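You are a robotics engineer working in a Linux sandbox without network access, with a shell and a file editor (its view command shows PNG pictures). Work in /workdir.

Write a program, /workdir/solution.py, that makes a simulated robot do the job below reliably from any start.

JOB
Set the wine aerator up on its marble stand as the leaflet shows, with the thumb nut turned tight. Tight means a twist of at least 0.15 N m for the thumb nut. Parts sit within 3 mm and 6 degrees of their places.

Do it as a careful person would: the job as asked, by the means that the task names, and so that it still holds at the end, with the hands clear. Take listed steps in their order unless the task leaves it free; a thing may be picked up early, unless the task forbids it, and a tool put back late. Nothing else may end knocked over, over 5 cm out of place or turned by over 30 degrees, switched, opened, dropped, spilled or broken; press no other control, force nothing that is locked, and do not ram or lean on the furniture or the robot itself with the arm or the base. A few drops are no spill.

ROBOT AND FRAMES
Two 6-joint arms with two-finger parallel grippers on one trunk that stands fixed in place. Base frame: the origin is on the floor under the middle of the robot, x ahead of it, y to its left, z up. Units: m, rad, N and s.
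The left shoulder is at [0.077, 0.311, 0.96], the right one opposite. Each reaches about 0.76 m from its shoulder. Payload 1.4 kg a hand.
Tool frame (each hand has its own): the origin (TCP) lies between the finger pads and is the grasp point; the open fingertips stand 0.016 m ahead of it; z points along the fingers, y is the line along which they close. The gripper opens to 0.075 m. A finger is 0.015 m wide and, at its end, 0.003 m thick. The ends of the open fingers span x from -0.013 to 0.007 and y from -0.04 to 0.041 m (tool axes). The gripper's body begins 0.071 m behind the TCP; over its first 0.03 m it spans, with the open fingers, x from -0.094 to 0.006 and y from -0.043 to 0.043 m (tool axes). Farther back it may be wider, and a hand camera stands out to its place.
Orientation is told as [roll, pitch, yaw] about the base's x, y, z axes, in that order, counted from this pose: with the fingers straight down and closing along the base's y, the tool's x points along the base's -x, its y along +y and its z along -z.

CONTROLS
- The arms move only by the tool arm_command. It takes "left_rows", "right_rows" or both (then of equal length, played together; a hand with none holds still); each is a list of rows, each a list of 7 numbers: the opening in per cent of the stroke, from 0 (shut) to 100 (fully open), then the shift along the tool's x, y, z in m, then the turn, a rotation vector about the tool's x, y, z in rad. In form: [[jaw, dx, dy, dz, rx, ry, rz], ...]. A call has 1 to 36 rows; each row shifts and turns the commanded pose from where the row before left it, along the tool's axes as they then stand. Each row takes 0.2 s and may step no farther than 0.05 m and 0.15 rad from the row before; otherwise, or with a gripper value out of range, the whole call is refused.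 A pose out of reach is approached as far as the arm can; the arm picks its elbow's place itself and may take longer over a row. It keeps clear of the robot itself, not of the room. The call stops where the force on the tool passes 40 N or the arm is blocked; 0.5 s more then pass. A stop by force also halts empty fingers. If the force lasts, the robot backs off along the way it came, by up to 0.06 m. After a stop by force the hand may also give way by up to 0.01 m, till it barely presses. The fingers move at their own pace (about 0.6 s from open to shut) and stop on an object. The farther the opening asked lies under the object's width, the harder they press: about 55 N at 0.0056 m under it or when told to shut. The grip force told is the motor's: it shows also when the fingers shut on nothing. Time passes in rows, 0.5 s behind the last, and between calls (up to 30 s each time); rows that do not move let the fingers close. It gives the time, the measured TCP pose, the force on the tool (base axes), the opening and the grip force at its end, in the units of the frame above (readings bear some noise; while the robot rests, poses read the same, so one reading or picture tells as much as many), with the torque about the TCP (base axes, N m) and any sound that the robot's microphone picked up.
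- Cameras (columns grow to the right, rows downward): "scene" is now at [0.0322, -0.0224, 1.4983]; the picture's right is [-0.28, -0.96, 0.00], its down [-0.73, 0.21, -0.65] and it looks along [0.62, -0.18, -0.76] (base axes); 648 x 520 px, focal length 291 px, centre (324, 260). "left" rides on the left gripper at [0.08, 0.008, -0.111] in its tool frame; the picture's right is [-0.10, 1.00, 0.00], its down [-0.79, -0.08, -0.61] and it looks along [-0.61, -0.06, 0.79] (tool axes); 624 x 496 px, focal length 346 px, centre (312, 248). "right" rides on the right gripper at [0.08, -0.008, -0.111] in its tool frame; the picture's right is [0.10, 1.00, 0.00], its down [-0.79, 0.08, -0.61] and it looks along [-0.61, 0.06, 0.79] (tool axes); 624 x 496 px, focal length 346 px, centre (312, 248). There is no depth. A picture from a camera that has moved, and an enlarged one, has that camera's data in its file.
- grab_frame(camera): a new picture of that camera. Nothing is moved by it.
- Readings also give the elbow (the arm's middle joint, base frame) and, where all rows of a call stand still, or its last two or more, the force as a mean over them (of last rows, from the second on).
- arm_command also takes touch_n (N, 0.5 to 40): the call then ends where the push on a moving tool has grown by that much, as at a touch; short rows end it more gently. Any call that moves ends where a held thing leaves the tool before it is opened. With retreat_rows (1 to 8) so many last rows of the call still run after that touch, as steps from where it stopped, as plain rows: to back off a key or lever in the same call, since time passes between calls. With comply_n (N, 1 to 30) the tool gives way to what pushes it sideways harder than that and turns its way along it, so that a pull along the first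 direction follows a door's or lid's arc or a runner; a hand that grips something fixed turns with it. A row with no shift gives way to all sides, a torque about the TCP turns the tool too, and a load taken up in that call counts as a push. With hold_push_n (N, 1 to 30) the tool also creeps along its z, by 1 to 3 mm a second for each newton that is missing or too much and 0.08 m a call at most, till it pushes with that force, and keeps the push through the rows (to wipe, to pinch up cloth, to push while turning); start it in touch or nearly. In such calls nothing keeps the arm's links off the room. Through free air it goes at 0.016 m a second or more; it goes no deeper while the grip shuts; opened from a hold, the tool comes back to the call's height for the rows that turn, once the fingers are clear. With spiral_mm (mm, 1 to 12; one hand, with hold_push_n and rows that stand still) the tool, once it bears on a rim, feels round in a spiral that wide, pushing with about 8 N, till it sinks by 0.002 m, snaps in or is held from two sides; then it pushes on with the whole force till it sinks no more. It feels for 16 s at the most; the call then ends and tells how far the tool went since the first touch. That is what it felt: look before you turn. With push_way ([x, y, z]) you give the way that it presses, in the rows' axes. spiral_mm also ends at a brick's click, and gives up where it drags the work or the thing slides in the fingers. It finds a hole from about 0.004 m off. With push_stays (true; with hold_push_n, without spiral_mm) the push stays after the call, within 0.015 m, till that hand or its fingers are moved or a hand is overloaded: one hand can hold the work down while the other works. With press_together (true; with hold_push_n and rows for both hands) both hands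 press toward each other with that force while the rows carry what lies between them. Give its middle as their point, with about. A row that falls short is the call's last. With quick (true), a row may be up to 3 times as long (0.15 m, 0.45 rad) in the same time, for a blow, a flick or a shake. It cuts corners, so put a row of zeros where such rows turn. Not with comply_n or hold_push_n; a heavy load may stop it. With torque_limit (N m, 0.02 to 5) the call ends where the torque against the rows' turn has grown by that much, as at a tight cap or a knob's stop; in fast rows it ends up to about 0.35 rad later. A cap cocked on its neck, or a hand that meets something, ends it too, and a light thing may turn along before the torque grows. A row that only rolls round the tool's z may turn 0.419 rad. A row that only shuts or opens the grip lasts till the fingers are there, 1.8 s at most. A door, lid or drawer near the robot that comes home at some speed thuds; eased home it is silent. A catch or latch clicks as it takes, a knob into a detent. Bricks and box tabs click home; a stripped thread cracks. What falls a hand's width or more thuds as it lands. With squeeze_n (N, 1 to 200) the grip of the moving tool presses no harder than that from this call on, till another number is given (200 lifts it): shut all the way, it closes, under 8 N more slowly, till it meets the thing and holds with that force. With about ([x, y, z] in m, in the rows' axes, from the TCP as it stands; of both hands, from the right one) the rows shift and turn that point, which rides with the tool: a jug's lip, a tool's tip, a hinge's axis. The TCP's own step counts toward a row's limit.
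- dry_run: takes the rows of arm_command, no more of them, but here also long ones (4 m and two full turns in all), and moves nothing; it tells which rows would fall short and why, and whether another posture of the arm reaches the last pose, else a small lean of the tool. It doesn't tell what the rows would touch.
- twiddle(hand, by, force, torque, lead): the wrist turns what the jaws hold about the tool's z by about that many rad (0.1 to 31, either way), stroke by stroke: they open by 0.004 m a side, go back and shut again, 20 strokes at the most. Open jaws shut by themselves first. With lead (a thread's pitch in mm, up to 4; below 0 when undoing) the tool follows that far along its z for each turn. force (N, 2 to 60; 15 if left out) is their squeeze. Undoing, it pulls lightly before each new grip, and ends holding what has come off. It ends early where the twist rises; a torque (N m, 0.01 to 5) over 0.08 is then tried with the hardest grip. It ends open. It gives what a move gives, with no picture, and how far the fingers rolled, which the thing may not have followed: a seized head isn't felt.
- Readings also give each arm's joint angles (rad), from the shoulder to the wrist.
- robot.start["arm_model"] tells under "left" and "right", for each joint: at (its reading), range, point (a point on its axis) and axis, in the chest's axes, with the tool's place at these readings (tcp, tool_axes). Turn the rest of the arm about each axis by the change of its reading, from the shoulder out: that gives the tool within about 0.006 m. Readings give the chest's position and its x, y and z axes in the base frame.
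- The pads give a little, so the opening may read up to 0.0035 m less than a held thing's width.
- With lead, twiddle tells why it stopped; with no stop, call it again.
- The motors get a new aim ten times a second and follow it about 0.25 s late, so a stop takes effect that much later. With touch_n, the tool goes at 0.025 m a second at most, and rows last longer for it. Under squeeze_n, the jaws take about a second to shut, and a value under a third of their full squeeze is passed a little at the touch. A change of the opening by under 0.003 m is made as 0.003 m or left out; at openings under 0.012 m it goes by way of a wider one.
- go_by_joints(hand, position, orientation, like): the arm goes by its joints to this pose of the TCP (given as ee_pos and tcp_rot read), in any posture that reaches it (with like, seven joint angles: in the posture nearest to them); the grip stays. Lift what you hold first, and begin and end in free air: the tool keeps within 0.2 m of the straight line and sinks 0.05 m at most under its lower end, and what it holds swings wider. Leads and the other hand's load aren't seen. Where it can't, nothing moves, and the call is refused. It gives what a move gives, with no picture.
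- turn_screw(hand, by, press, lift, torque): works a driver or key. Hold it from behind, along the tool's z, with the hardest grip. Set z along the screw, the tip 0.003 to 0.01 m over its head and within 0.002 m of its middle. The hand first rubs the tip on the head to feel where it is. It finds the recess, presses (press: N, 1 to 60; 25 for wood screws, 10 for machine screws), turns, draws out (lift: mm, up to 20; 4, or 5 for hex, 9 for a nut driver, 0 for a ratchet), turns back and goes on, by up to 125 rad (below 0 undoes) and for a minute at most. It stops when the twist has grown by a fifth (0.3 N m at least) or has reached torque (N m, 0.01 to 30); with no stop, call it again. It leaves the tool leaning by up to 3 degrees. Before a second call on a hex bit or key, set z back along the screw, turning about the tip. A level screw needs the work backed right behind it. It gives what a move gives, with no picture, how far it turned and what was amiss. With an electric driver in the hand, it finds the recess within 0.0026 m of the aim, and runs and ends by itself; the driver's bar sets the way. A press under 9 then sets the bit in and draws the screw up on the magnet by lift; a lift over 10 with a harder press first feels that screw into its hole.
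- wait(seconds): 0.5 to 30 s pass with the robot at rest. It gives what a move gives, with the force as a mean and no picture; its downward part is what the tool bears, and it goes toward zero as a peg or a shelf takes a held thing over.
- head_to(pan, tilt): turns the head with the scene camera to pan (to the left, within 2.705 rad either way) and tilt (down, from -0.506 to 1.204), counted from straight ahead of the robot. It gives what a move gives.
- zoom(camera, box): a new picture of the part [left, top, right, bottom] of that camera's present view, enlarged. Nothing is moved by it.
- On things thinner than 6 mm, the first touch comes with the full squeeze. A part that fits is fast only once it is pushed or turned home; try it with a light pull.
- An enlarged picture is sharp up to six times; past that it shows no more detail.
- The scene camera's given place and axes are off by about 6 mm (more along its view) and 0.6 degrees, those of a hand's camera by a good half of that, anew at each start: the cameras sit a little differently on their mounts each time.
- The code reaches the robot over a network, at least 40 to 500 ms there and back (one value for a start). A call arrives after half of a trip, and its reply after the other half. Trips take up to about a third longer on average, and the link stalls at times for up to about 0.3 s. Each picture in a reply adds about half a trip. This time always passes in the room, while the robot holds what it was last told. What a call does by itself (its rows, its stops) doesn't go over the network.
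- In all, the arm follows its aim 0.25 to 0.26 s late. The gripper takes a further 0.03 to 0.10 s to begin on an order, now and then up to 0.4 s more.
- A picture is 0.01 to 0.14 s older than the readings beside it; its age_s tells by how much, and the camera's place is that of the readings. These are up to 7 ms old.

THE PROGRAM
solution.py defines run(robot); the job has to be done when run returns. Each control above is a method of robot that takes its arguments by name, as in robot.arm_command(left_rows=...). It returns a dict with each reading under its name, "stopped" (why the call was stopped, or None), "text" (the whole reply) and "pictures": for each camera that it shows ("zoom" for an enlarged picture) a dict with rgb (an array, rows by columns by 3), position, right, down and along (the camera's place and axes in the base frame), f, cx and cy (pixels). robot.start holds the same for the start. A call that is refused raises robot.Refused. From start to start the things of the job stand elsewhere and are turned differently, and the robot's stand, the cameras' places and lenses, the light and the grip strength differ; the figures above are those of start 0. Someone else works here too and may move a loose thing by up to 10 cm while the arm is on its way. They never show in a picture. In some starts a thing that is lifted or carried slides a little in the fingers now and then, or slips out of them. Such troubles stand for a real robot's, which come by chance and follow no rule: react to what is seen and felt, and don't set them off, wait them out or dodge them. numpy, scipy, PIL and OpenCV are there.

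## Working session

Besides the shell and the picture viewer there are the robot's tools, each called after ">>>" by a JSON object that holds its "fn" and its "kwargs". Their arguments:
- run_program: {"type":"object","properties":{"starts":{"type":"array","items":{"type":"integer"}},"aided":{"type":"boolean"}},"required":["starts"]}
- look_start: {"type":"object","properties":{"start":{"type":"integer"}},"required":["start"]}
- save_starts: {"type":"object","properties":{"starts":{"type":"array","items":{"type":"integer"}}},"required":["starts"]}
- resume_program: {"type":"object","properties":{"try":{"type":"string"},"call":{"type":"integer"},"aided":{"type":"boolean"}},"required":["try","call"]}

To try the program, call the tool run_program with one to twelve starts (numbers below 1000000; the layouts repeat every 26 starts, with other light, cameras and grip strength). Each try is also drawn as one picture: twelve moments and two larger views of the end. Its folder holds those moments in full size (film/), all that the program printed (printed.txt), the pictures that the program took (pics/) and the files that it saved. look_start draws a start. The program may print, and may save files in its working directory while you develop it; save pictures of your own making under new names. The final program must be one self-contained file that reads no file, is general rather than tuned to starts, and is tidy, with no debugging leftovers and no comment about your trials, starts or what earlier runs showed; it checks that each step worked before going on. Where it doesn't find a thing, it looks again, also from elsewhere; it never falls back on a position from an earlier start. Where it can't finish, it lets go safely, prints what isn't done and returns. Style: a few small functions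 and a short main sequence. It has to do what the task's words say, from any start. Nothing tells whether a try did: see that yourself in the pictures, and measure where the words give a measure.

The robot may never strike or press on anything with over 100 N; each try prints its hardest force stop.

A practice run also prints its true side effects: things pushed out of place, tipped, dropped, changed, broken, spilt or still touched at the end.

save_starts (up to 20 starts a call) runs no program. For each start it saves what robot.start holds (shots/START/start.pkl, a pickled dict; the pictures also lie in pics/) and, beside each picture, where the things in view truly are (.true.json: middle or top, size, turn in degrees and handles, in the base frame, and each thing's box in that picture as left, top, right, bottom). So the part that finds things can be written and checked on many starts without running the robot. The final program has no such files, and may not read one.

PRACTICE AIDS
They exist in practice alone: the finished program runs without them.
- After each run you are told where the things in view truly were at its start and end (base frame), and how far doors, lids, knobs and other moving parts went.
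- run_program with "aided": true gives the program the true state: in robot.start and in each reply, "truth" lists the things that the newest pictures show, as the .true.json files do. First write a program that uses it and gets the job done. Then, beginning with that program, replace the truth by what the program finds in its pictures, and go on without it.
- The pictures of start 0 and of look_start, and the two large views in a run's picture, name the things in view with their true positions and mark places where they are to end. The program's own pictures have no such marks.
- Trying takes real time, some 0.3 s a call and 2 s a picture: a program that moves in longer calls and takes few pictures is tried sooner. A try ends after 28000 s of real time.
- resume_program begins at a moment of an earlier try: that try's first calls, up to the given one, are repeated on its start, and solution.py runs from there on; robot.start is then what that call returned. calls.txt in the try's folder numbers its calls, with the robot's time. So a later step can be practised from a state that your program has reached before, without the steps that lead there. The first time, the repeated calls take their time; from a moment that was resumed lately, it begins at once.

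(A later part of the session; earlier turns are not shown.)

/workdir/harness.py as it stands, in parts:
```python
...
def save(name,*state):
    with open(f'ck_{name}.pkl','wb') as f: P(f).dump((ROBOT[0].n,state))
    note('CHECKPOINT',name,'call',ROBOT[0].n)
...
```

View /workdir/runs/052_start177/film.png

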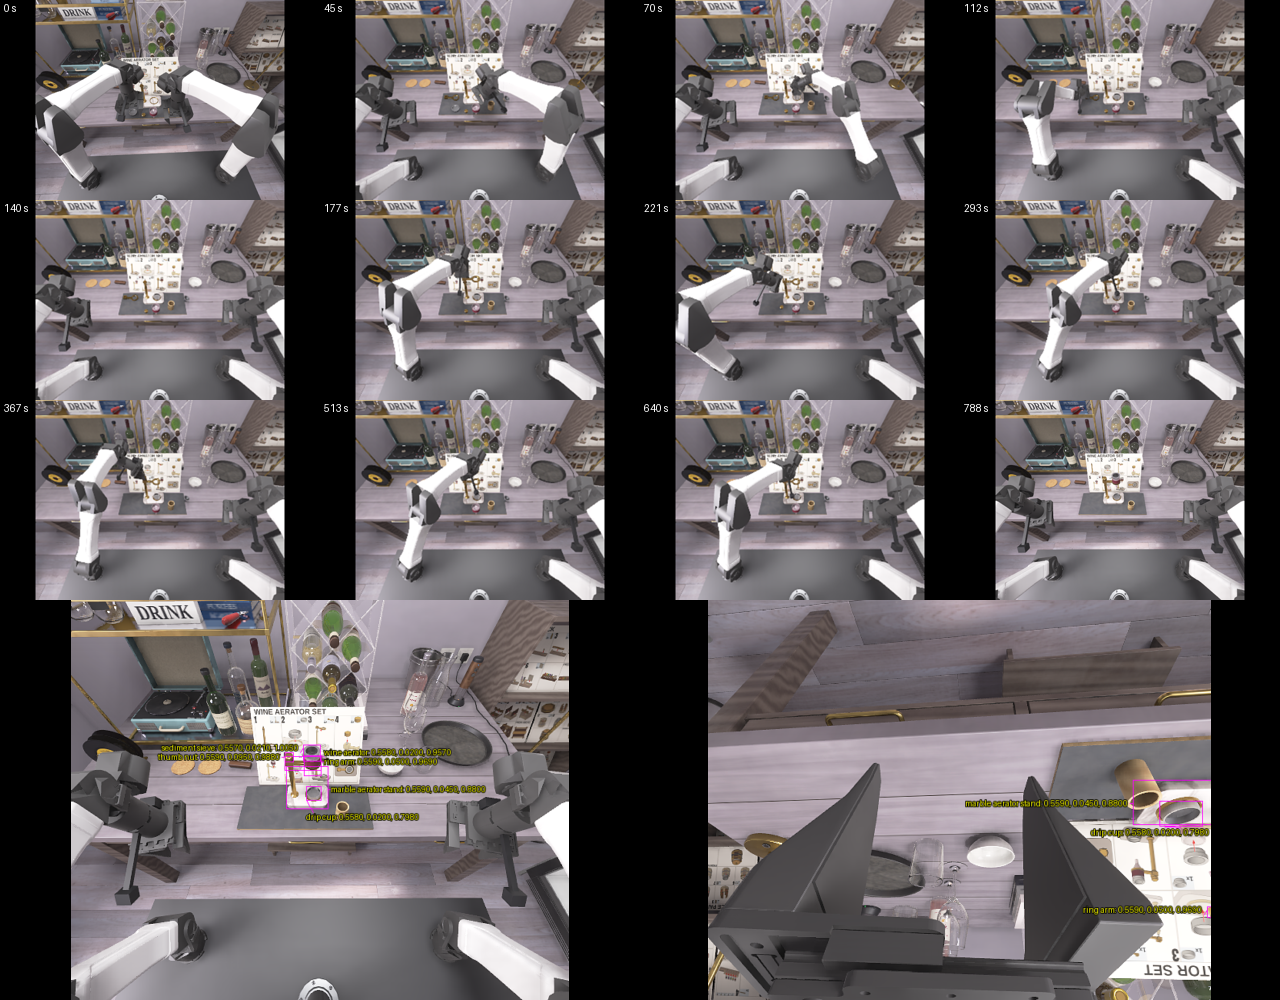

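```bash
cd /workdir && cmp solution.py runs/052_start168/solution.py && echo same && sed -n 1,60p solution.py && grep -n "#" solution.py | head -40 && grep -n "print(\|import " solution.py
```

```text
same
"""Sets a wine aerator up on its stand: drip cup, ring arm, thumb nut (turned tight), aerator, sieve.

Things are found and measured by fitting the edges of their shapes to the pictures. The head finds them; the hand's
camera guides each grasp and each insertion. Every step is checked, and one that failed is tried again.
"""

from contextlib import suppress
from functools import partial
from itertools import product

import cv2
import numpy as np
from scipy.spatial.transform import Rotation

inv, norm = np.linalg.inv, np.linalg.norm
UP = np.array([0., 0., 1.])
RNG = np.random.default_rng(0)


def unit(v):
    return v / (norm(v, axis=-1, keepdims=True) + 1e-12)


def turn(v):
    """Rotation matrices from rotation vectors, one or many."""
    K, angle = np.cross(np.eye(3), np.asarray(v, float)[..., None, :]), norm(v, axis=-1)[..., None, None]
    return np.eye(3) + np.sinc(angle / np.pi) * K + np.sinc(angle / 2 / np.pi) ** 2 / 2 * K @ K


def rotvec(R):
    return Rotation.from_matrix(R[..., :3, :3]).as_rotvec()


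def frame(p=(0, 0, 0), R=np.eye(3)):
    """Pose matrices from positions and rotations, one or many."""
    T = np.zeros(np.broadcast_shapes(np.shape(p)[:-1], np.shape(R)[:-2]) + (4, 4))
    T[..., :3, :3], T[..., :3, 3], T[..., 3, 3] = R, p, 1
    return T


def carry(T, points):
    """Points moved by one pose, or by each of many."""
    shift = T[..., :3, 3] if np.ndim(points) == 1 else T[..., None, :3, 3]
    return np.asarray(points, float) @ T[..., :3, :3].swapaxes(-1, -2) + shift


def about(point, v):
    """The motion that turns by the rotation vector v about a point."""
    R = turn(v)
    return frame(point - R @ point, R)


def spin(angles):
    return frame(R=turn(np.multiply.outer(angles, UP)))


def offset(A, B):
    """The shift and the turn, in the base's axes, that lead from pose A to pose B."""
    return np.r_[B[:3, 3] - A[:3, 3], rotvec(B @ inv(A))]

66:# ---------------------------------------------------------------- shapes
353:# Sections of a finger: z, least x, and the inner and outer y from its pad, in mm.
370:# Balls round the gripper's body, the wrist and the camera: x, y, z and radius.
376:# ---------------------------------------------------------------- arms
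488:    # The expected errors of the six joints and of the arm's place and attitude, and how they drift with travel.
648:# ---------------------------------------------------------------- cameras
801:# ---------------------------------------------------------------- the parts and the work place
806:# The fingers' tilts from a part's axis, for taking it when it stands, lies on its side or is upside down.
928:# ---------------------------------------------------------------- finding things
1104:# ---------------------------------------------------------------- choosing grasps
1199:# ---------------------------------------------------------------- handling
1398:# ---------------------------------------------------------------- the job
7:from contextlib import suppress
8:from functools import partial
9:from itertools import product
11:import cv2
12:import numpy as np
13:from scipy.spatial.transform import Rotation
1429:        print('A step failed:', mishap)
1443:    print('Not done:', ', '.join(words for words, _ in undone(cell)) or 'the last check')
```

>>> {"fn": "run_program", "kwargs": {"starts": [179,180,181,182,183,184,185,186,187,188,189,191], "aided": false}}

```text
start 179: the program ran to its end; ended at 658 s after 413 calls; force stops 0; side effects: none; picture: runs/053_start179/film.png
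truly, at the start (base frame, m): marble aerator stand middle [0.469, 0.037, 0.88], turned -45.0 degrees; drip cup middle [0.363, -0.05, 0.778], turned -163.0 degrees; ring arm middle [0.352, 0.168, 0.779], turned -45.0 degrees; wine aerator middle [0.545, -0.206, 0.819], turned -138.0 degrees; sediment sieve middle [0.541, -0.083, 0.781], turned -158.0 degrees; thumb nut middle [0.327, 0.055, 0.778], turned 142.0 degrees; record brush middle [0.382, 0.382, 0.771], turned -53.0 degrees; black work board middle [0.437, 0.013, 0.796], turned -45.0 degrees; aerator leaflet middle [0.592, 0.154, 0.893], turned -45.0 degrees; coaster middle [0.283, 0.481, 0.763], turned -35.0 degrees; screw cap middle [0.699, 0.237, 0.975], turned 135.0 degrees; screw cap middle [0.693, 0.231, 1.127], turned 135.0 degrees; whisky bottle middle [0.544, 0.495, 0.911], turned -57.0 degrees; middle table drawer middle [0.504, 0.08, 0.639], slid to 0.0 (shut 0.0, open 0.33); bottle stopper middle [0.456, 0.576, 1.073], turned -35.0 degrees; whisky bottle middle [0.456, 0.576, 0.943], turned -35.0 degrees
truly, at the end (base frame, m): marble aerator stand middle [0.47, 0.036, 0.88], turned -45.0 degrees; drip cup middle [0.489, 0.019, 0.798], turned -162.0 degrees; ring arm middle [0.467, 0.04, 0.969], turned -46.0 degrees; wine aerator middle [0.489, 0.019, 0.957], turned -120.0 degrees; sediment sieve middle [0.49, 0.019, 1.005], turned -165.0 degrees; thumb nut middle [0.435, 0.072, 0.988], turned 104.0 degrees; record brush middle [0.382, 0.382, 0.771], turned -53.0 degrees; coaster middle [0.283, 0.481, 0.763], turned -35.0 degrees; coaster middle [0.198, 0.566, 0.763], turned -45.0 degrees; bottle stopper middle [0.456, 0.576, 1.073], turned -35.0 degrees; whisky bottle middle [0.456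, 0.576, 0.943], turned -35.0 degrees; bottle stopper middle [0.544, 0.495, 1.009], turned -57.0 degrees; whisky bottle middle [0.544, 0.495, 0.911], turned -57.0 degrees; aerator leaflet middle [0.592, 0.154, 0.893], turned -45.0 degrees
truly, parts that move: middle table drawer slides from 0 (shut) to 330 (open) mm: 0 at the start, 0 to 0 on the way, 0 at the end; speed knob turns from 0 (shut) to 60 (open) degrees: 60 at the start, 60 to 60 on the way, 60 at the end
A step failed: the fingers missed the sieve
A step failed: stopped in row 7 (right hand): the held thing left the tool; the commanded pose is now the measured one

start 180: the program ran to its end; ended at 758 s after 417 calls; force stops 0; side effects: none; picture: runs/053_start180/film.png
truly, at the start (base frame, m): marble aerator stand middle [0.459, 0.099, 0.88], turned -42.0 degrees; drip cup middle [0.328, 0.052, 0.778], turned -23.0 degrees; ring arm middle [0.359, 0.228, 0.779], turned -45.0 degrees; wine aerator middle [0.414, -0.011, 0.819], turned 35.0 degrees; sediment sieve middle [0.524, -0.142, 0.781], turned -91.0 degrees; thumb nut middle [0.309, 0.181, 0.778], turned -4.0 degrees; black work board middle [0.444, 0.073, 0.796], turned -45.0 degrees; aerator leaflet middle [0.592, 0.225, 0.893], turned -45.0 degrees; record brush middle [0.382, 0.453, 0.771], turned -53.0 degrees; middle table drawer middle [0.504, 0.151, 0.639], slid to 0.0 (shut 0.0, open 0.33); screw cap middle [0.692, 0.302, 1.127], turned 135.0 degrees; coaster middle [0.283, 0.552, 0.763], turned -35.0 degrees
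truly, at the end (base frame, m): marble aerator stand middle [0.461, 0.098, 0.88], turned -42.0 degrees; drip cup middle [0.48, 0.083, 0.798], turned -100.0 degrees; ring arm middle [0.457, 0.102, 0.969], turned -42.0 degrees; wine aerator middle [0.479, 0.082, 0.957], turned -77.0 degrees; sediment sieve middle [0.479, 0.083, 1.005], turned -58.0 degrees; thumb nut middle [0.424, 0.132, 0.988], turned -30.0 degrees; record brush middle [0.382, 0.453, 0.771], turned -53.0 degrees; coaster middle [0.283, 0.552, 0.763], turned -35.0 degrees; coaster middle [0.198, 0.636, 0.763], turned -45.0 degrees; bottle stopper middle [0.544, 0.566, 1.009], turned -57.0 degrees; whisky bottle middle [0.456, 0.647, 0.943], turned -35.0 degrees; aerator leaflet middle [0.592, 0.225, 0.893], turned -45.0 degrees; black work board middle [0.445, 0.073, 0.796], turned -45.0 degrees; whisky bottle middle [0.544, 0.566, 0.911], turned -57.0 degrees
truly, parts that move: middle table drawer slides from 0 (shut) to 330 (open) mm: 0 at the start, 0 to 0 on the way, 0 at the end
A step failed: stopped in row 5 (left hand): the held thing left the tool; the commanded pose is now the measured one

start 181: the program ran to its end; ended at 568 s after 364 calls; force stops 0; side effects: none; picture: runs/053_start181/film.png
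truly, at the start (base frame, m): marble aerator stand middle [0.425, -0.04, 0.88], turned -131.0 degrees; drip cup middle [0.342, 0.033, 0.778], turned 0.0 degrees; ring arm middle [0.352, 0.168, 0.779], turned -45.0 degrees; wine aerator middle [0.501, -0.114, 0.822], turned -45.0 degrees; sediment sieve middle [0.581, -0.168, 0.781], turned -108.0 degrees; thumb nut middle [0.257, 0.122, 0.778], turned -45.0 degrees; black work board middle [0.437, 0.013, 0.796], turned -45.0 degrees; aerator leaflet middle [0.592, 0.154, 0.893], turned -45.0 degrees; record brush middle [0.382, 0.382, 0.771], turned -53.0 degrees; screw cap middle [0.692, 0.231, 1.127], turned 135.0 degrees; middle table drawer middle [0.504, 0.08, 0.639], slid to 0.0 (shut 0.0, open 0.33); coaster middle [0.283, 0.481, 0.763], turned -35.0 degrees; bottle stopper middle [0.544, 0.495, 1.009], turned -57.0 degrees
truly, at the end (base frame, m): marble aerator stand middle [0.429, -0.041, 0.88], turned -134.0 degrees; drip cup middle [0.412, -0.059, 0.798], turned -13.0 degrees; ring arm middle [0.433, -0.037, 0.969], turned -134.0 degrees; wine aerator middle [0.413, -0.059, 0.957], turned -72.0 degrees; sediment sieve middle [0.412, -0.058, 1.005], turned -76.0 degrees; thumb nut middle [0.464, -0.005, 0.988], turned -88.0 degrees; record brush middle [0.382, 0.382, 0.771], turned -53.0 degrees; coaster middle [0.283, 0.481, 0.763], turned -35.0 degrees; bottle stopper middle [0.456, 0.576, 1.073], turned -35.0 degrees; coaster middle [0.198, 0.566, 0.763], turned -45.0 degrees; whisky bottle middle [0.456, 0.576, 0.943], turned -35.0 degrees; bottle stopper middle [0.544, 0.495, 1.009], turned -57.0 degrees; whisky bottle middle [0.544, 0.495, 0.911], turned -57.0 degrees; aerator leaflet middle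 [0.592, 0.154, 0.893], turned -45.0 degrees
truly, parts that move: middle table drawer slides from 0 (shut) to 330 (open) mm: 0 at the start, 0 to 0 on the way, 0 at the end; power and volume knob turns from 0 (shut) to 240 (open) degrees: -0 at the start, -0 to -0 on the way, -0 at the end

start 182: the program ran to its end; ended at 551 s after 371 calls; force stops 0; side effects: none; picture: runs/053_start182/film.png
truly, at the start (base frame, m): marble aerator stand middle [0.508, -0.005, 0.88], turned -90.0 degrees; drip cup middle [0.413, 0.125, 0.778], turned -90.0 degrees; ring arm middle [0.518, 0.17, 0.779], turned -90.0 degrees; wine aerator middle [0.417, -0.202, 0.819], turned 158.0 degrees; sediment sieve middle [0.519, -0.187, 0.781], turned 6.0 degrees; thumb nut middle [0.372, -0.006, 0.778], turned 147.0 degrees; black work board middle [0.468, 0.0, 0.796], turned -90.0 degrees; aerator leaflet middle [0.678, -0.01, 0.893], turned -90.0 degrees
truly, at the end (base frame, m): marble aerator stand middle [0.51, -0.006, 0.88], turned -91.0 degrees; drip cup middle [0.51, -0.031, 0.798], turned -46.0 degrees; ring arm middle [0.51, -0.001, 0.969], turned -91.0 degrees; wine aerator middle [0.51, -0.031, 0.957], turned 158.0 degrees; sediment sieve middle [0.51, -0.032, 1.005], turned -11.0 degrees; thumb nut middle [0.511, 0.044, 0.988], turned 164.0 degrees
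truly, parts that move: middle table drawer slides from 0 (shut) to 330 (open) mm: 0 at the start, 0 to 0 on the way, 0 at the end; left table drawer slides from 0 (shut) to 330 (open) mm: 0 at the start, 0 to 0 on the way, 0 at the end; right table drawer slides from 0 (shut) to 330 (open) mm: 0 at the start, 0 to 0 on the way, 0 at the end

start 183: the program ran to its end; ended at 583 s after 372 calls; force stops 0; side effects: none; picture: runs/053_start183/film.png
truly, at the start (base frame, m): marble aerator stand middle [0.458, 0.045, 0.88], turned -90.0 degrees; drip cup middle [0.363, 0.175, 0.778], turned -90.0 degrees; ring arm middle [0.468, 0.22, 0.779], turned -90.0 degrees; wine aerator middle [0.423, -0.083, 0.819], turned -113.0 degrees; sediment sieve middle [0.364, -0.206, 0.78], turned 53.0 degrees; thumb nut middle [0.307, 0.108, 0.772], turned 19.0 degrees; black work board middle [0.418, 0.05, 0.796], turned -90.0 degrees; aerator leaflet middle [0.628, 0.04, 0.893], turned -90.0 degrees; middle table drawer middle [0.513, 0.05, 0.639], slid to 0.0 (shut 0.0, open 0.33)
truly, at the end (base frame, m): marble aerator stand middle [0.459, 0.044, 0.88], turned -90.0 degrees; drip cup middle [0.459, 0.02, 0.798], turned -61.0 degrees; ring arm middle [0.459, 0.05, 0.969], turned -91.0 degrees; wine aerator middle [0.459, 0.02, 0.957], turned -97.0 degrees; sediment sieve middle [0.459, 0.02, 1.005], turned 158.0 degrees; thumb nut middle [0.459, 0.094, 0.988], turned -116.0 degrees; black work board middle [0.418, 0.05, 0.796], turned -90.0 degrees
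truly, parts that move: middle table drawer slides from 0 (shut) to 330 (open) mm: 0 at the start, 0 to 0 on the way, 0 at the end

start 184: the program ran to its end; ended at 611 s after 366 calls; force stops 0; side effects: none; picture: runs/053_start184/film.png
truly, at the start (base frame, m): marble aerator stand middle [0.469, -0.033, 0.88], turned -45.0 degrees; drip cup middle [0.362, 0.088, 0.778], turned 89.0 degrees; ring arm middle [0.336, 0.193, 0.779], turned 46.0 degrees; wine aerator middle [0.378, -0.085, 0.819], turned 66.0 degrees; sediment sieve middle [0.609, -0.225, 0.781], turned -87.0 degrees; thumb nut middle [0.257, 0.052, 0.778], turned -45.0 degrees; black work board middle [0.437, -0.058, 0.796], turned -45.0 degrees; record brush middle [0.382, 0.311, 0.771], turned -53.0 degrees; aerator leaflet middle [0.592, 0.083, 0.893], turned -45.0 degrees; coaster middle [0.283, 0.41, 0.763], turned -35.0 degrees; whisky bottle middle [0.544, 0.424, 0.911], turned -57.0 degrees; screw cap middle [0.692, 0.16, 1.127], turned 135.0 degrees; bottle stopper middle [0.456, 0.506, 1.073], turned -35.0 degrees; whisky bottle middle [0.456, 0.506, 0.943], turned -35.0 degrees; coaster middle [0.198, 0.495, 0.763], turned -45.0 degrees
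truly, at the end (base frame, m): marble aerator stand middle [0.47, -0.035, 0.88], turned -45.0 degrees; drip cup middle [0.488, -0.052, 0.798], turned 88.0 degrees; ring arm middle [0.466, -0.031, 0.969], turned -45.0 degrees; wine aerator middle [0.488, -0.053, 0.957], turned 38.0 degrees; sediment sieve middle [0.489, -0.052, 1.005], turned -73.0 degrees; thumb nut middle [0.435, 0.0, 0.988], turned -104.0 degrees; coaster middle [0.283, 0.41, 0.763], turned -35.0 degrees; record brush middle [0.382, 0.311, 0.771], turned -53.0 degrees; coaster middle [0.198, 0.495, 0.763], turned -45.0 degrees; whisky bottle middle [0.456, 0.506, 0.943], turned -35.0 degrees; bottle stopper middle [0.544, 0.424, 1.009], turned -57.0 degrees; whisky bottle middle [0.544, 0.424, 0.911], turned -57.0 degrees; black work board middle [0.438, -0.059, 0.796], turned -45.0 degrees
truly, parts that move: power and volume knob turns from 0 (shut) to 240 (open) degrees: -0 at the start, -0 to -0 on the way, -0 at the end; pickup head turns from -9 (shut) to 2 (open) degrees: -4.1 at the start, -4.1 to -4.1 on the way, -4.1 at the end

start 185: the program ran to its end; ended at 816 s after 445 calls; force stops 0; side effects: none; picture: runs/053_start185/film.png
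truly, at the start (base frame, m): marble aerator stand middle [0.505, -0.073, 0.88], turned -90.0 degrees; drip cup middle [0.409, 0.016, 0.778], turned -96.0 degrees; ring arm middle [0.491, 0.11, 0.779], turned 96.0 degrees; wine aerator middle [0.498, -0.226, 0.819], turned 175.0 degrees; sediment sieve middle [0.387, -0.108, 0.781], turned -95.0 degrees; thumb nut middle [0.415, 0.137, 0.778], turned -90.0 degrees; black work board middle [0.465, -0.068, 0.796], turned -90.0 degrees; aerator leaflet middle [0.678, -0.01, 0.893], turned -90.0 degrees
truly, at the end (base frame, m): marble aerator stand middle [0.505, -0.073, 0.88], turned -90.0 degrees; drip cup middle [0.505, -0.097, 0.798], turned -112.0 degrees; ring arm middle [0.505, -0.068, 0.969], turned -90.0 degrees; wine aerator middle [0.506, -0.098, 0.957], turned -155.0 degrees; sediment sieve middle [0.506, -0.099, 1.005], turned -96.0 degrees; thumb nut middle [0.505, -0.023, 0.988], turned -131.0 degrees; black work board middle [0.465, -0.068, 0.796], turned -90.0 degrees
truly, parts that move: middle table drawer slides from 0 (shut) to 330 (open) mm: 0 at the start, 0 to 0 on the way, 0 at the end; right table drawer slides from 0 (shut) to 330 (open) mm: 0 at the start, 0 to 0 on the way, 0 at the end

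start 186: the program ran to its end; ended at 556 s after 381 calls; force stops 0; side effects: none; picture: runs/053_start186/film.png
truly, at the start (base frame, m): marble aerator stand middle [0.54, -0.033, 0.88], turned -45.0 degrees; drip cup middle [0.383, 0.019, 0.778], turned 165.0 degrees; ring arm middle [0.423, 0.098, 0.779], turned -45.0 degrees; wine aerator middle [0.581, -0.266, 0.819], turned 30.0 degrees; sediment sieve middle [0.483, -0.167, 0.781], turned -60.0 degrees; thumb nut middle [0.404, -0.08, 0.778], turned -110.0 degrees; record brush middle [0.452, 0.311, 0.771], turned -53.0 degrees; black work board middle [0.508, -0.058, 0.796], turned -45.0 degrees; coaster middle [0.353, 0.41, 0.763], turned -35.0 degrees; aerator leaflet middle [0.663, 0.083, 0.893], turned -45.0 degrees; bottle stopper middle [0.615, 0.425, 1.009], turned -57.0 degrees; bottle stopper middle [0.527, 0.506, 1.073], turned -35.0 degrees; coaster middle [0.269, 0.495, 0.763], turned -45.0 degrees; whisky bottle middle [0.615, 0.425, 0.911], turned -57.0 degrees; whisky bottle middle [0.527, 0.506, 0.943], turned -35.0 degrees
truly, at the end (base frame, m): marble aerator stand middle [0.541, -0.034, 0.88], turned -45.0 degrees; drip cup middle [0.559, -0.051, 0.798], turned 165.0 degrees; ring arm middle [0.537, -0.03, 0.969], turned -45.0 degrees; wine aerator middle [0.558, -0.051, 0.957], turned 63.0 degrees; sediment sieve middle [0.559, -0.051, 1.005], turned -46.0 degrees; thumb nut middle [0.505, 0.002, 0.988], turned -122.0 degrees; coaster middle [0.353, 0.41, 0.763], turned -35.0 degrees; coaster middle [0.269, 0.495, 0.763], turned -45.0 degrees; record brush middle [0.452, 0.311, 0.771], turned -53.0 degrees; bottle stopper middle [0.527, 0.506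, 1.073], turned -35.0 degrees; whisky bottle middle [0.527, 0.506, 0.943], turned -35.0 degrees; bottle stopper middle [0.615, 0.425, 1.009], turned -57.0 degrees; whisky bottle middle [0.615, 0.425, 0.911], turned -57.0 degrees
truly, parts that move: middle table drawer slides from 0 (shut) to 330 (open) mm: 0 at the start, 0 to 0 on the way, 0 at the end; power and volume knob turns from 0 (shut) to 240 (open) degrees: -0 at the start, -0 to -0 on the way, -0 at the end; speed knob turns from 0 (shut) to 60 (open) degrees: 60 at the start, 60 to 60 on the way, 60 at the end

start 187: the program ran to its end; ended at 584 s after 373 calls; force stops 0; side effects: none; picture: runs/053_start187/film.png
truly, at the start (base frame, m): marble aerator stand middle [0.508, -0.005, 0.88], turned -90.0 degrees; drip cup middle [0.399, 0.074, 0.778], turned -112.0 degrees; ring arm middle [0.518, 0.17, 0.779], turned -90.0 degrees; wine aerator middle [0.395, -0.049, 0.819], turned 67.0 degrees; sediment sieve middle [0.53, -0.181, 0.781], turned -4.0 degrees; thumb nut middle [0.558, 0.261, 0.771], turned -92.0 degrees; black work board middle [0.468, 0.0, 0.796], turned -90.0 degrees; aerator leaflet middle [0.678, -0.01, 0.893], turned -90.0 degrees
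truly, at the end (base frame, m): marble aerator stand middle [0.509, -0.005, 0.88], turned -90.0 degrees; drip cup middle [0.508, -0.029, 0.798], turned -39.0 degrees; ring arm middle [0.509, 0.0, 0.969], turned -91.0 degrees; wine aerator middle [0.509, -0.029, 0.957], turned 66.0 degrees; sediment sieve middle [0.509, -0.029, 1.005], turned 11.0 degrees; thumb nut middle [0.509, 0.045, 0.988], turned -139.0 degrees
truly, parts that move: middle table drawer slides from 0 (shut) to 330 (open) mm: 0 at the start, 0 to 0 on the way, 0 at the end; left table drawer slides from 0 (shut) to 330 (open) mm: 0 at the start, 0 to 0 on the way, 0 at the end

start 188: the program ran to its end; ended at 770 s after 434 calls; force stops 0; side effects: none; picture: runs/053_start188/film.png
truly, at the start (base frame, m): marble aerator stand middle [0.469, 0.108, 0.88], turned -45.0 degrees; drip cup middle [0.323, 0.063, 0.778], turned 137.0 degrees; ring arm middle [0.352, 0.239, 0.779], turned -45.0 degrees; wine aerator middle [0.433, -0.017, 0.819], turned -174.0 degrees; sediment sieve middle [0.574, -0.103, 0.781], turned 138.0 degrees; thumb nut middle [0.276, 0.18, 0.778], turned 129.0 degrees; black work board middle [0.437, 0.084, 0.796], turned -45.0 degrees; aerator leaflet middle [0.592, 0.225, 0.893], turned -45.0 degrees; record brush middle [0.382, 0.453, 0.771], turned -53.0 degrees; screw cap middle [0.692, 0.302, 1.127], turned 135.0 degrees; middle table drawer middle [0.504, 0.151, 0.639], slid to 0.0 (shut 0.0, open 0.33); coaster middle [0.283, 0.552, 0.763], turned -35.0 degrees; whisky bottle middle [0.544, 0.566, 0.911], turned -57.0 degrees; foil capsule middle [0.769, 0.27, 1.051], turned 135.0 degrees; bottle stopper middle [0.456, 0.647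, 1.073], turned -35.0 degrees
truly, at the end (base frame, m): marble aerator stand middle [0.47, 0.108, 0.88], turned -45.0 degrees; drip cup middle [0.488, 0.09, 0.798], turned 106.0 degrees; ring arm middle [0.466, 0.111, 0.969], turned -45.0 degrees; wine aerator middle [0.487, 0.089, 0.957], turned -169.0 degrees; sediment sieve middle [0.488, 0.09, 1.005], turned 139.0 degrees; thumb nut middle [0.435, 0.143, 0.988], turned 165.0 degrees; record brush middle [0.382, 0.453, 0.771], turned -53.0 degrees; coaster middle [0.283, 0.552, 0.763], turned -35.0 degrees; bottle stopper middle [0.456, 0.647, 1.073], turned -35.0 degrees; aerator leaflet middle [0.592, 0.225, 0.893], turned -45.0 degrees; black work board middle [0.437, 0.083, 0.796], turned -45.0 degrees; whisky bottle middle [0.456, 0.647, 0.943], turned -35.0 degrees; coaster middle [0.198, 0.636, 0.763], turned -45.0 degrees; whisky bottle middle [0.544, 0.566, 0.911], turned -57.0 degrees
truly, parts that move: middle table drawer slides from 0 (shut) to 330 (open) mm: 0 at the start, 0 to 0 on the way, 0 at the end; power and volume knob turns from 0 (shut) to 240 (open) degrees: -0 at the start, -0 to -0 on the way, -0 at the end
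A step failed: stopped in row 3 (left hand): the held thing left the tool; the commanded pose is now the measured one
A step failed: the thumb nut is not where it was
A step failed: stopped in row 4 (left hand): the held thing left the tool; the commanded pose is now the measured one

start 189: the program ran to its end; ended at 712 s after 428 calls; force stops 0; side effects: none; picture: runs/053_start189/film.png
truly, at the start (base frame, m): marble aerator stand middle [0.557, 0.018, 0.88], turned -86.0 degrees; drip cup middle [0.427, 0.004, 0.778], turned -147.0 degrees; ring arm middle [0.568, 0.22, 0.779], turned -90.0 degrees; wine aerator middle [0.422, -0.107, 0.819], turned -115.0 degrees; sediment sieve middle [0.492, -0.207, 0.779], turned 128.0 degrees; thumb nut middle [0.468, 0.255, 0.778], turned -90.0 degrees; black work board middle [0.518, 0.05, 0.796], turned -90.0 degrees
truly, at the end (base frame, m): marble aerator stand middle [0.558, 0.018, 0.88], turned -86.0 degrees; drip cup middle [0.559, -0.007, 0.798], turned -99.0 degrees; ring arm middle [0.558, 0.023, 0.969], turned -86.0 degrees; wine aerator middle [0.561, -0.007, 0.957], turned -113.0 degrees; sediment sieve middle [0.561, -0.006, 1.005], turned -157.0 degrees; thumb nut middle [0.555, 0.068, 0.988], turned -128.0 degrees
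truly, parts that move: middle table drawer slides from 0 (shut) to 330 (open) mm: 0 at the start, 0 to 0 on the way, 0 at the end; right table drawer slides from 0 (shut) to 330 (open) mm: 0 at the start, 0 to 0 on the way, 0 at the end

start 191: the program ran to its end; ended at 1259 s after 555 calls; force stops 0; side effects: none; picture: runs/053_start191/film.png
truly, at the start (base frame, m): marble aerator stand middle [0.504, 0.036, 0.88], turned -90.0 degrees; drip cup middle [0.384, 0.077, 0.778], turned -94.0 degrees; ring arm middle [0.515, 0.211, 0.779], turned -90.0 degrees; wine aerator middle [0.502, -0.118, 0.819], turned 110.0 degrees; sediment sieve middle [0.459, -0.219, 0.778], turned 9.0 degrees; thumb nut middle [0.454, 0.214, 0.778], turned 162.0 degrees
truly, at the end (base frame, m): marble aerator stand middle [0.506, 0.035, 0.88], turned -91.0 degrees; drip cup middle [0.505, 0.01, 0.798], turned -135.0 degrees; ring arm middle [0.506, 0.041, 0.969], turned -91.0 degrees; wine aerator middle [0.409, -0.152, 0.79], turned 110.0 degrees; sediment sieve middle [0.459, -0.22, 0.778], turned 9.0 degrees; thumb nut middle [0.507, 0.085, 0.988], turned 138.0 degrees
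truly, parts that move: middle table drawer slides from 0 (shut) to 330 (open) mm: 0 at the start, 0 to 0 on the way, 0 at the end; left table drawer slides from 0 (shut) to 330 (open) mm: 0 at the start, 0 to 0 on the way, 0 at the end
A step failed: the aerator cannot be gripped where it lies
A step failed: the aerator cannot be gripped where it lies
A step failed: the aerator cannot be gripped where it lies
A step failed: the aerator cannot be gripped where it lies
A step failed: the aerator cannot be gripped where it lies
A step failed: the aerator cannot be gripped where it lies
A step failed: the aerator cannot be gripped where it lies
A step failed: the aerator cannot be gripped where it lies
A step failed: the aerator cannot be gripped where it lies
A step failed: the aerator cannot be gripped where it lies
Not done: place the aerator, place the sieve
```

```bash
cd /workdir; awk '{print $1,$2,$4}' runs/053_start191/calls.txt | sed -n 300,400p | tr '\n' ';'; ls runs/053_start191/pics | tail -150 | tr '\n' ' '
```

```text
300 560.8 arm_command;301 561.1 zoom;302 563.8 arm_command;303 564.1 zoom;304 566.2 arm_command;305 567.6 arm_command;306 568.9 arm_command;307 571.2 arm_command;308 572.5 arm_command;309 572.9 zoom;310 575.5 arm_command;311 579.0 arm_command;312 579.4 zoom;313 580.5 zoom;314 581.6 zoom;315 586.8 arm_command;316 587.1 zoom;317 588.2 zoom;318 596.9 zoom;319 601.6 arm_command;320 602.0 zoom;321 603.2 zoom;322 611.9 zoom;323 616.0 arm_command;324 616.4 zoom;325 617.5 zoom;326 625.6 zoom;327 630.8 arm_command;328 631.1 zoom;329 632.3 zoom;330 639.7 zoom;331 641.5 arm_command;332 642.6 arm_command;333 644.3 arm_command;334 646.0 arm_command;335 647.9 arm_command;336 648.2 zoom;337 649.2 zoom;338 650.1 zoom;339 655.1 arm_command;340 655.5 zoom;341 656.6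 zoom;342 663.9 zoom;343 669.3 arm_command;344 669.7 zoom;345 670.7 zoom;346 678.0 zoom;347 685.0 arm_command;348 685.4 zoom;349 686.5 zoom;350 693.9 zoom;351 697.8 arm_command;352 698.1 zoom;353 699.3 zoom;354 706.9 zoom;355 708.7 arm_command;356 709.8 arm_command;357 711.5 arm_command;358 713.2 arm_command;359 716.0 arm_command;360 716.3 zoom;361 717.3 zoom;362 718.2 zoom;363 718.7 zoom;364 719.2 zoom;365 719.8 zoom;366 729.4 arm_command;367 729.7 zoom;368 730.8 zoom;369 738.4 zoom;370 742.8 arm_command;371 743.1 zoom;372 744.2 zoom;373 752.2 zoom;374 757.6 arm_command;375 758.0 zoom;376 759.1 zoom;377 766.8 zoom;378 771.5 arm_command;379 771.9 zoom;380 772.9 zoom;381 780.2 zoom;382 782.0 arm_command;383 783.1 arm_command;384 784.8 arm_command;385 786.5 arm_command;386 788.8 arm_command;387 789.1 zoom;388 790.2 zoom;389 791.2 zoom;390 796.8 arm_command;391 797.2 zoom;392 798.4 zoom;393 807.0 zoom;394 811.5 arm_command;395 811.8 zoom;396 813.0 zoom;397 821.2 zoom;398 825.6 arm_command;399 826.0 zoom;400 827.1 zoom;492_zoom.json 492_zoom.png 493_zoom.json 493_zoom.png 494_zoom.json 494_zoom.png 496_zoom.json 496_zoom.png 497_zoom.json 497_zoom.png 498_zoom.json 498_zoom.png 500_zoom.json 500_zoom.png 501_zoom.json 501_zoom.png 502_zoom.json 502_zoom.png 505_zoom.json 505_zoom.png 506_zoom.json 506_zoom.png 507_zoom.json 507_zoom.png 513_zoom.json 513_zoom.png 514_zoom.json 514_zoom.png 515_zoom.json 515_zoom.png 517_zoom.json 517_zoom.png 518_zoom.json 518_zoom.png 519_zoom.json 519_zoom.png 521_zoom.json 521_zoom.png 522_zoom.json 522_zoom.png 523_zoom.json 523_zoom.png 526_zoom.json 526_zoom.png 527_zoom.json 527_zoom.png 528_zoom.json 528_zoom.png 530_zoom.json 530_zoom.png 531_zoom.json 531_zoom.png 532_zoom.json 532_zoom.png 538_zoom.json 538_zoom.png 539_zoom.json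 539_zoom.png 540_zoom.json 540_zoom.png 542_zoom.json 542_zoom.png 543_zoom.json 543_zoom.png 544_zoom.json 544_zoom.png 546_zoom.json 546_zoom.png 547_zoom.json 547_zoom.png 548_zoom.json 548_zoom.png 551_zoom.json 551_zoom.png 552_zoom.json 552_zoom.png 553_zoom.json 553_zoom.png 555_zoom.json 555_zoom.png 556_zoom.json 556_zoom.png 557_zoom.json 557_zoom.png 561_zoom.json 561_zoom.png 562_zoom.json 562_zoom.png 563_zoom.json 563_zoom.png 564_zoom.json 564_zoom.png 565_zoom.json 565_zoom.png 566_zoom.json 566_zoom.png 568_zoom.json 568_zoom.png 569_zoom.json 569_zoom.png 570_zoom.json 570_zoom.png 573_zoom.json 573_zoom.png 574_zoom.json 574_zoom.png 575_zoom.json 575_zoom.png 577_zoom.json 577_zoom.png 578_zoom.json 578_zoom.png 579_zoom.json 579_zoom.png 581_zoom.json 581_zoom.png 582_zoom.json 582_zoom.png 583_zoom.json 583_zoom.png 587_zoom.json 587_zoom.png 588_zoom.json 588_zoom.png 589_zoom.json 589_zoom.png 591_zoom.json 591_zoom.png 592_zoom.json 592_zoom.png 593_zoom.json 593_zoom.png 596_zoom.json 596_zoom.png 597_zoom.json 597_zoom.png 598_zoom.json 598_zoom.png 600_zoom.json 600_zoom.png 601_zoom.json 601_zoom.png 602_zoom.json 602_zoom.png 604_zoom.json 604_zoom.png 605_zoom.json 605_zoom.png 606_zoom.json 606_zoom.png 
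```

View /workdir/runs/053_start191/film.png

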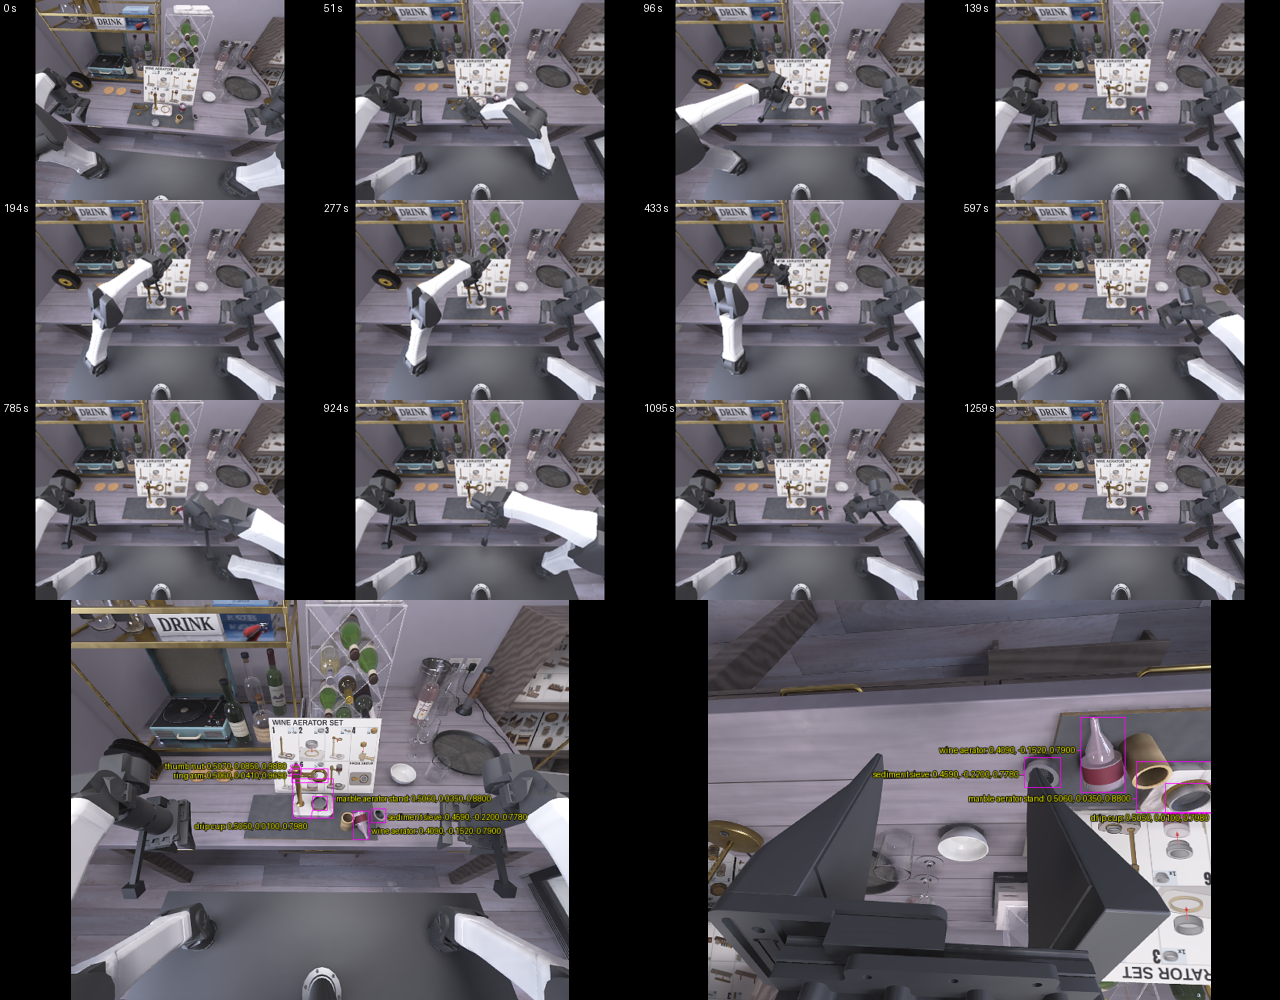

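```bash
cd /workdir && awk '{print $1,$2,$4}' runs/053_start191/calls.txt | sed -n 1,60p | tr '\n' ';'; ls runs/053_start191/pics/*.png | head -50 | xargs -n1 basename | tr '\n' ' '; cat mont.py; ls runs/053_start191/film
```

```text
1 1.8 arm_command;2 3.7 arm_command;3 5.1 head_to;4 5.5 grab_frame;5 6.0 zoom;6 8.3 zoom;7 9.2 zoom;8 10.9 zoom;9 11.9 zoom;10 12.8 zoom;11 13.3 zoom;12 13.9 zoom;13 14.4 zoom;14 39.3 arm_command;15 39.7 grab_frame;16 43.0 arm_command;17 43.4 zoom;18 45.2 arm_command;19 45.6 zoom;20 47.7 arm_command;21 48.8 arm_command;22 49.2 zoom;23 51.1 arm_command;24 52.2 arm_command;25 54.1 arm_command;26 55.6 arm_command;27 56.0 zoom;28 61.6 arm_command;29 61.9 zoom;30 62.9 zoom;31 65.5 arm_command;32 65.9 zoom;33 67.8 arm_command;34 68.2 zoom;35 70.3 arm_command;36 70.6 zoom;37 72.5 arm_command;38 74.4 arm_command;39 74.9 zoom;40 79.8 arm_command;41 80.2 zoom;42 81.1 zoom;43 82.0 zoom;44 83.0 zoom;45 83.9 zoom;46 84.9 zoom;47 85.8 zoom;48 86.8 zoom;49 87.4 zoom;50 87.9 zoom;51 88.5 zoom;52 95.7 arm_command;53 96.0 grab_frame;54 99.6 arm_command;55 100.0 zoom;56 102.0 arm_command;57 102.3 zoom;58 104.4 arm_command;59 104.8 zoom;60 106.8 arm_command;000_left.png 000_right.png 000_scene.png 005_scene.png 006_zoom.png 007_zoom.png 008_zoom.png 009_zoom.png 011_zoom.png 012_zoom.png 013_zoom.png 014_zoom.png 015_zoom.png 018_right.png 020_zoom.png 023_zoom.png 026_zoom.png 032_zoom.png 035_zoom.png 036_zoom.png 038_zoom.png 041_zoom.png 043_zoom.png 047_zoom.png 050_zoom.png 051_zoom.png 052_zoom.png 053_zoom.png 054_zoom.png 055_zoom.png 057_zoom.png 058_zoom.png 059_zoom.png 060_zoom.png 061_zoom.png 064_left.png 066_zoom.png 069_zoom.png 071_zoom.png 076_zoom.png 079_zoom.png 081_zoom.png 083_zoom.png 086_zoom.png 088_zoom.png 090_zoom.png 094_zoom.png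 096_zoom.png 097_zoom.png 099_zoom.png import sys
from PIL import Image, ImageDraw
def mont(files,out,cols=2,scale=1.0,label=True):
    ims=[Image.open(f).convert('RGB') if isinstance(f,str) else Image.fromarray(f) for f in files]
    w=int(max(i.width for i in ims)*scale);h=int(max(i.height for i in ims)*scale)
    rows=(len(ims)+cols-1)//cols
    M=Image.new('RGB',(w*cols,h*rows))
    for k,i in enumerate(ims):
        i=i.resize((int(i.width*scale),int(i.height*scale)),Image.LANCZOS)
        if label and isinstance(files[k],str):
            ImageDraw.Draw(i).text((3,3),'/'.join(files[k].split('/')[-3:]),fill=(255,255,0))
        M.paste(i,((k%cols)*w,(k//cols)*h))
    M.save(out)
if __name__=='__main__':
    mont(sys.argv[4:],sys.argv[1],int(sys.argv[2]),float(sys.argv[3]))
00_0s.png
01_51s.png
02_96s.png
03_139s.png
04_194s.png
05_277s.png
06_433s.png
07_597s.png
08_785s.png
09_924s.png
10_1095s.png
11_1259s.png
```

```bash
cd /workdir && P=runs/053_start191/pics; python mont.py tmp/m191.png 4 0.55 $P/007_zoom.png $P/012_zoom.png $P/013_zoom.png $P/018_right.png $P/020_zoom.png $P/023_zoom.png $P/026_zoom.png $P/032_zoom.png $P/035_zoom.png $P/050_zoom.png $P/054_zoom.png $P/058_zoom.png; python - <<'E'
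from PIL import Image
ims=[Image.open(f'/workdir/runs/053_start191/film/{n}.png') for n in ('00_0s','01_51s','02_96s')]
print(ims[0].size)
M=Image.new('RGB',(1500,500))
for k,i in enumerate(ims): M.paste(i.crop((240,170,440,370)).resize((500,500),Image.LANCZOS),(500*k,0))
M.save('/workdir/tmp/m191b.png')
E
```

```text
(640, 400)
```

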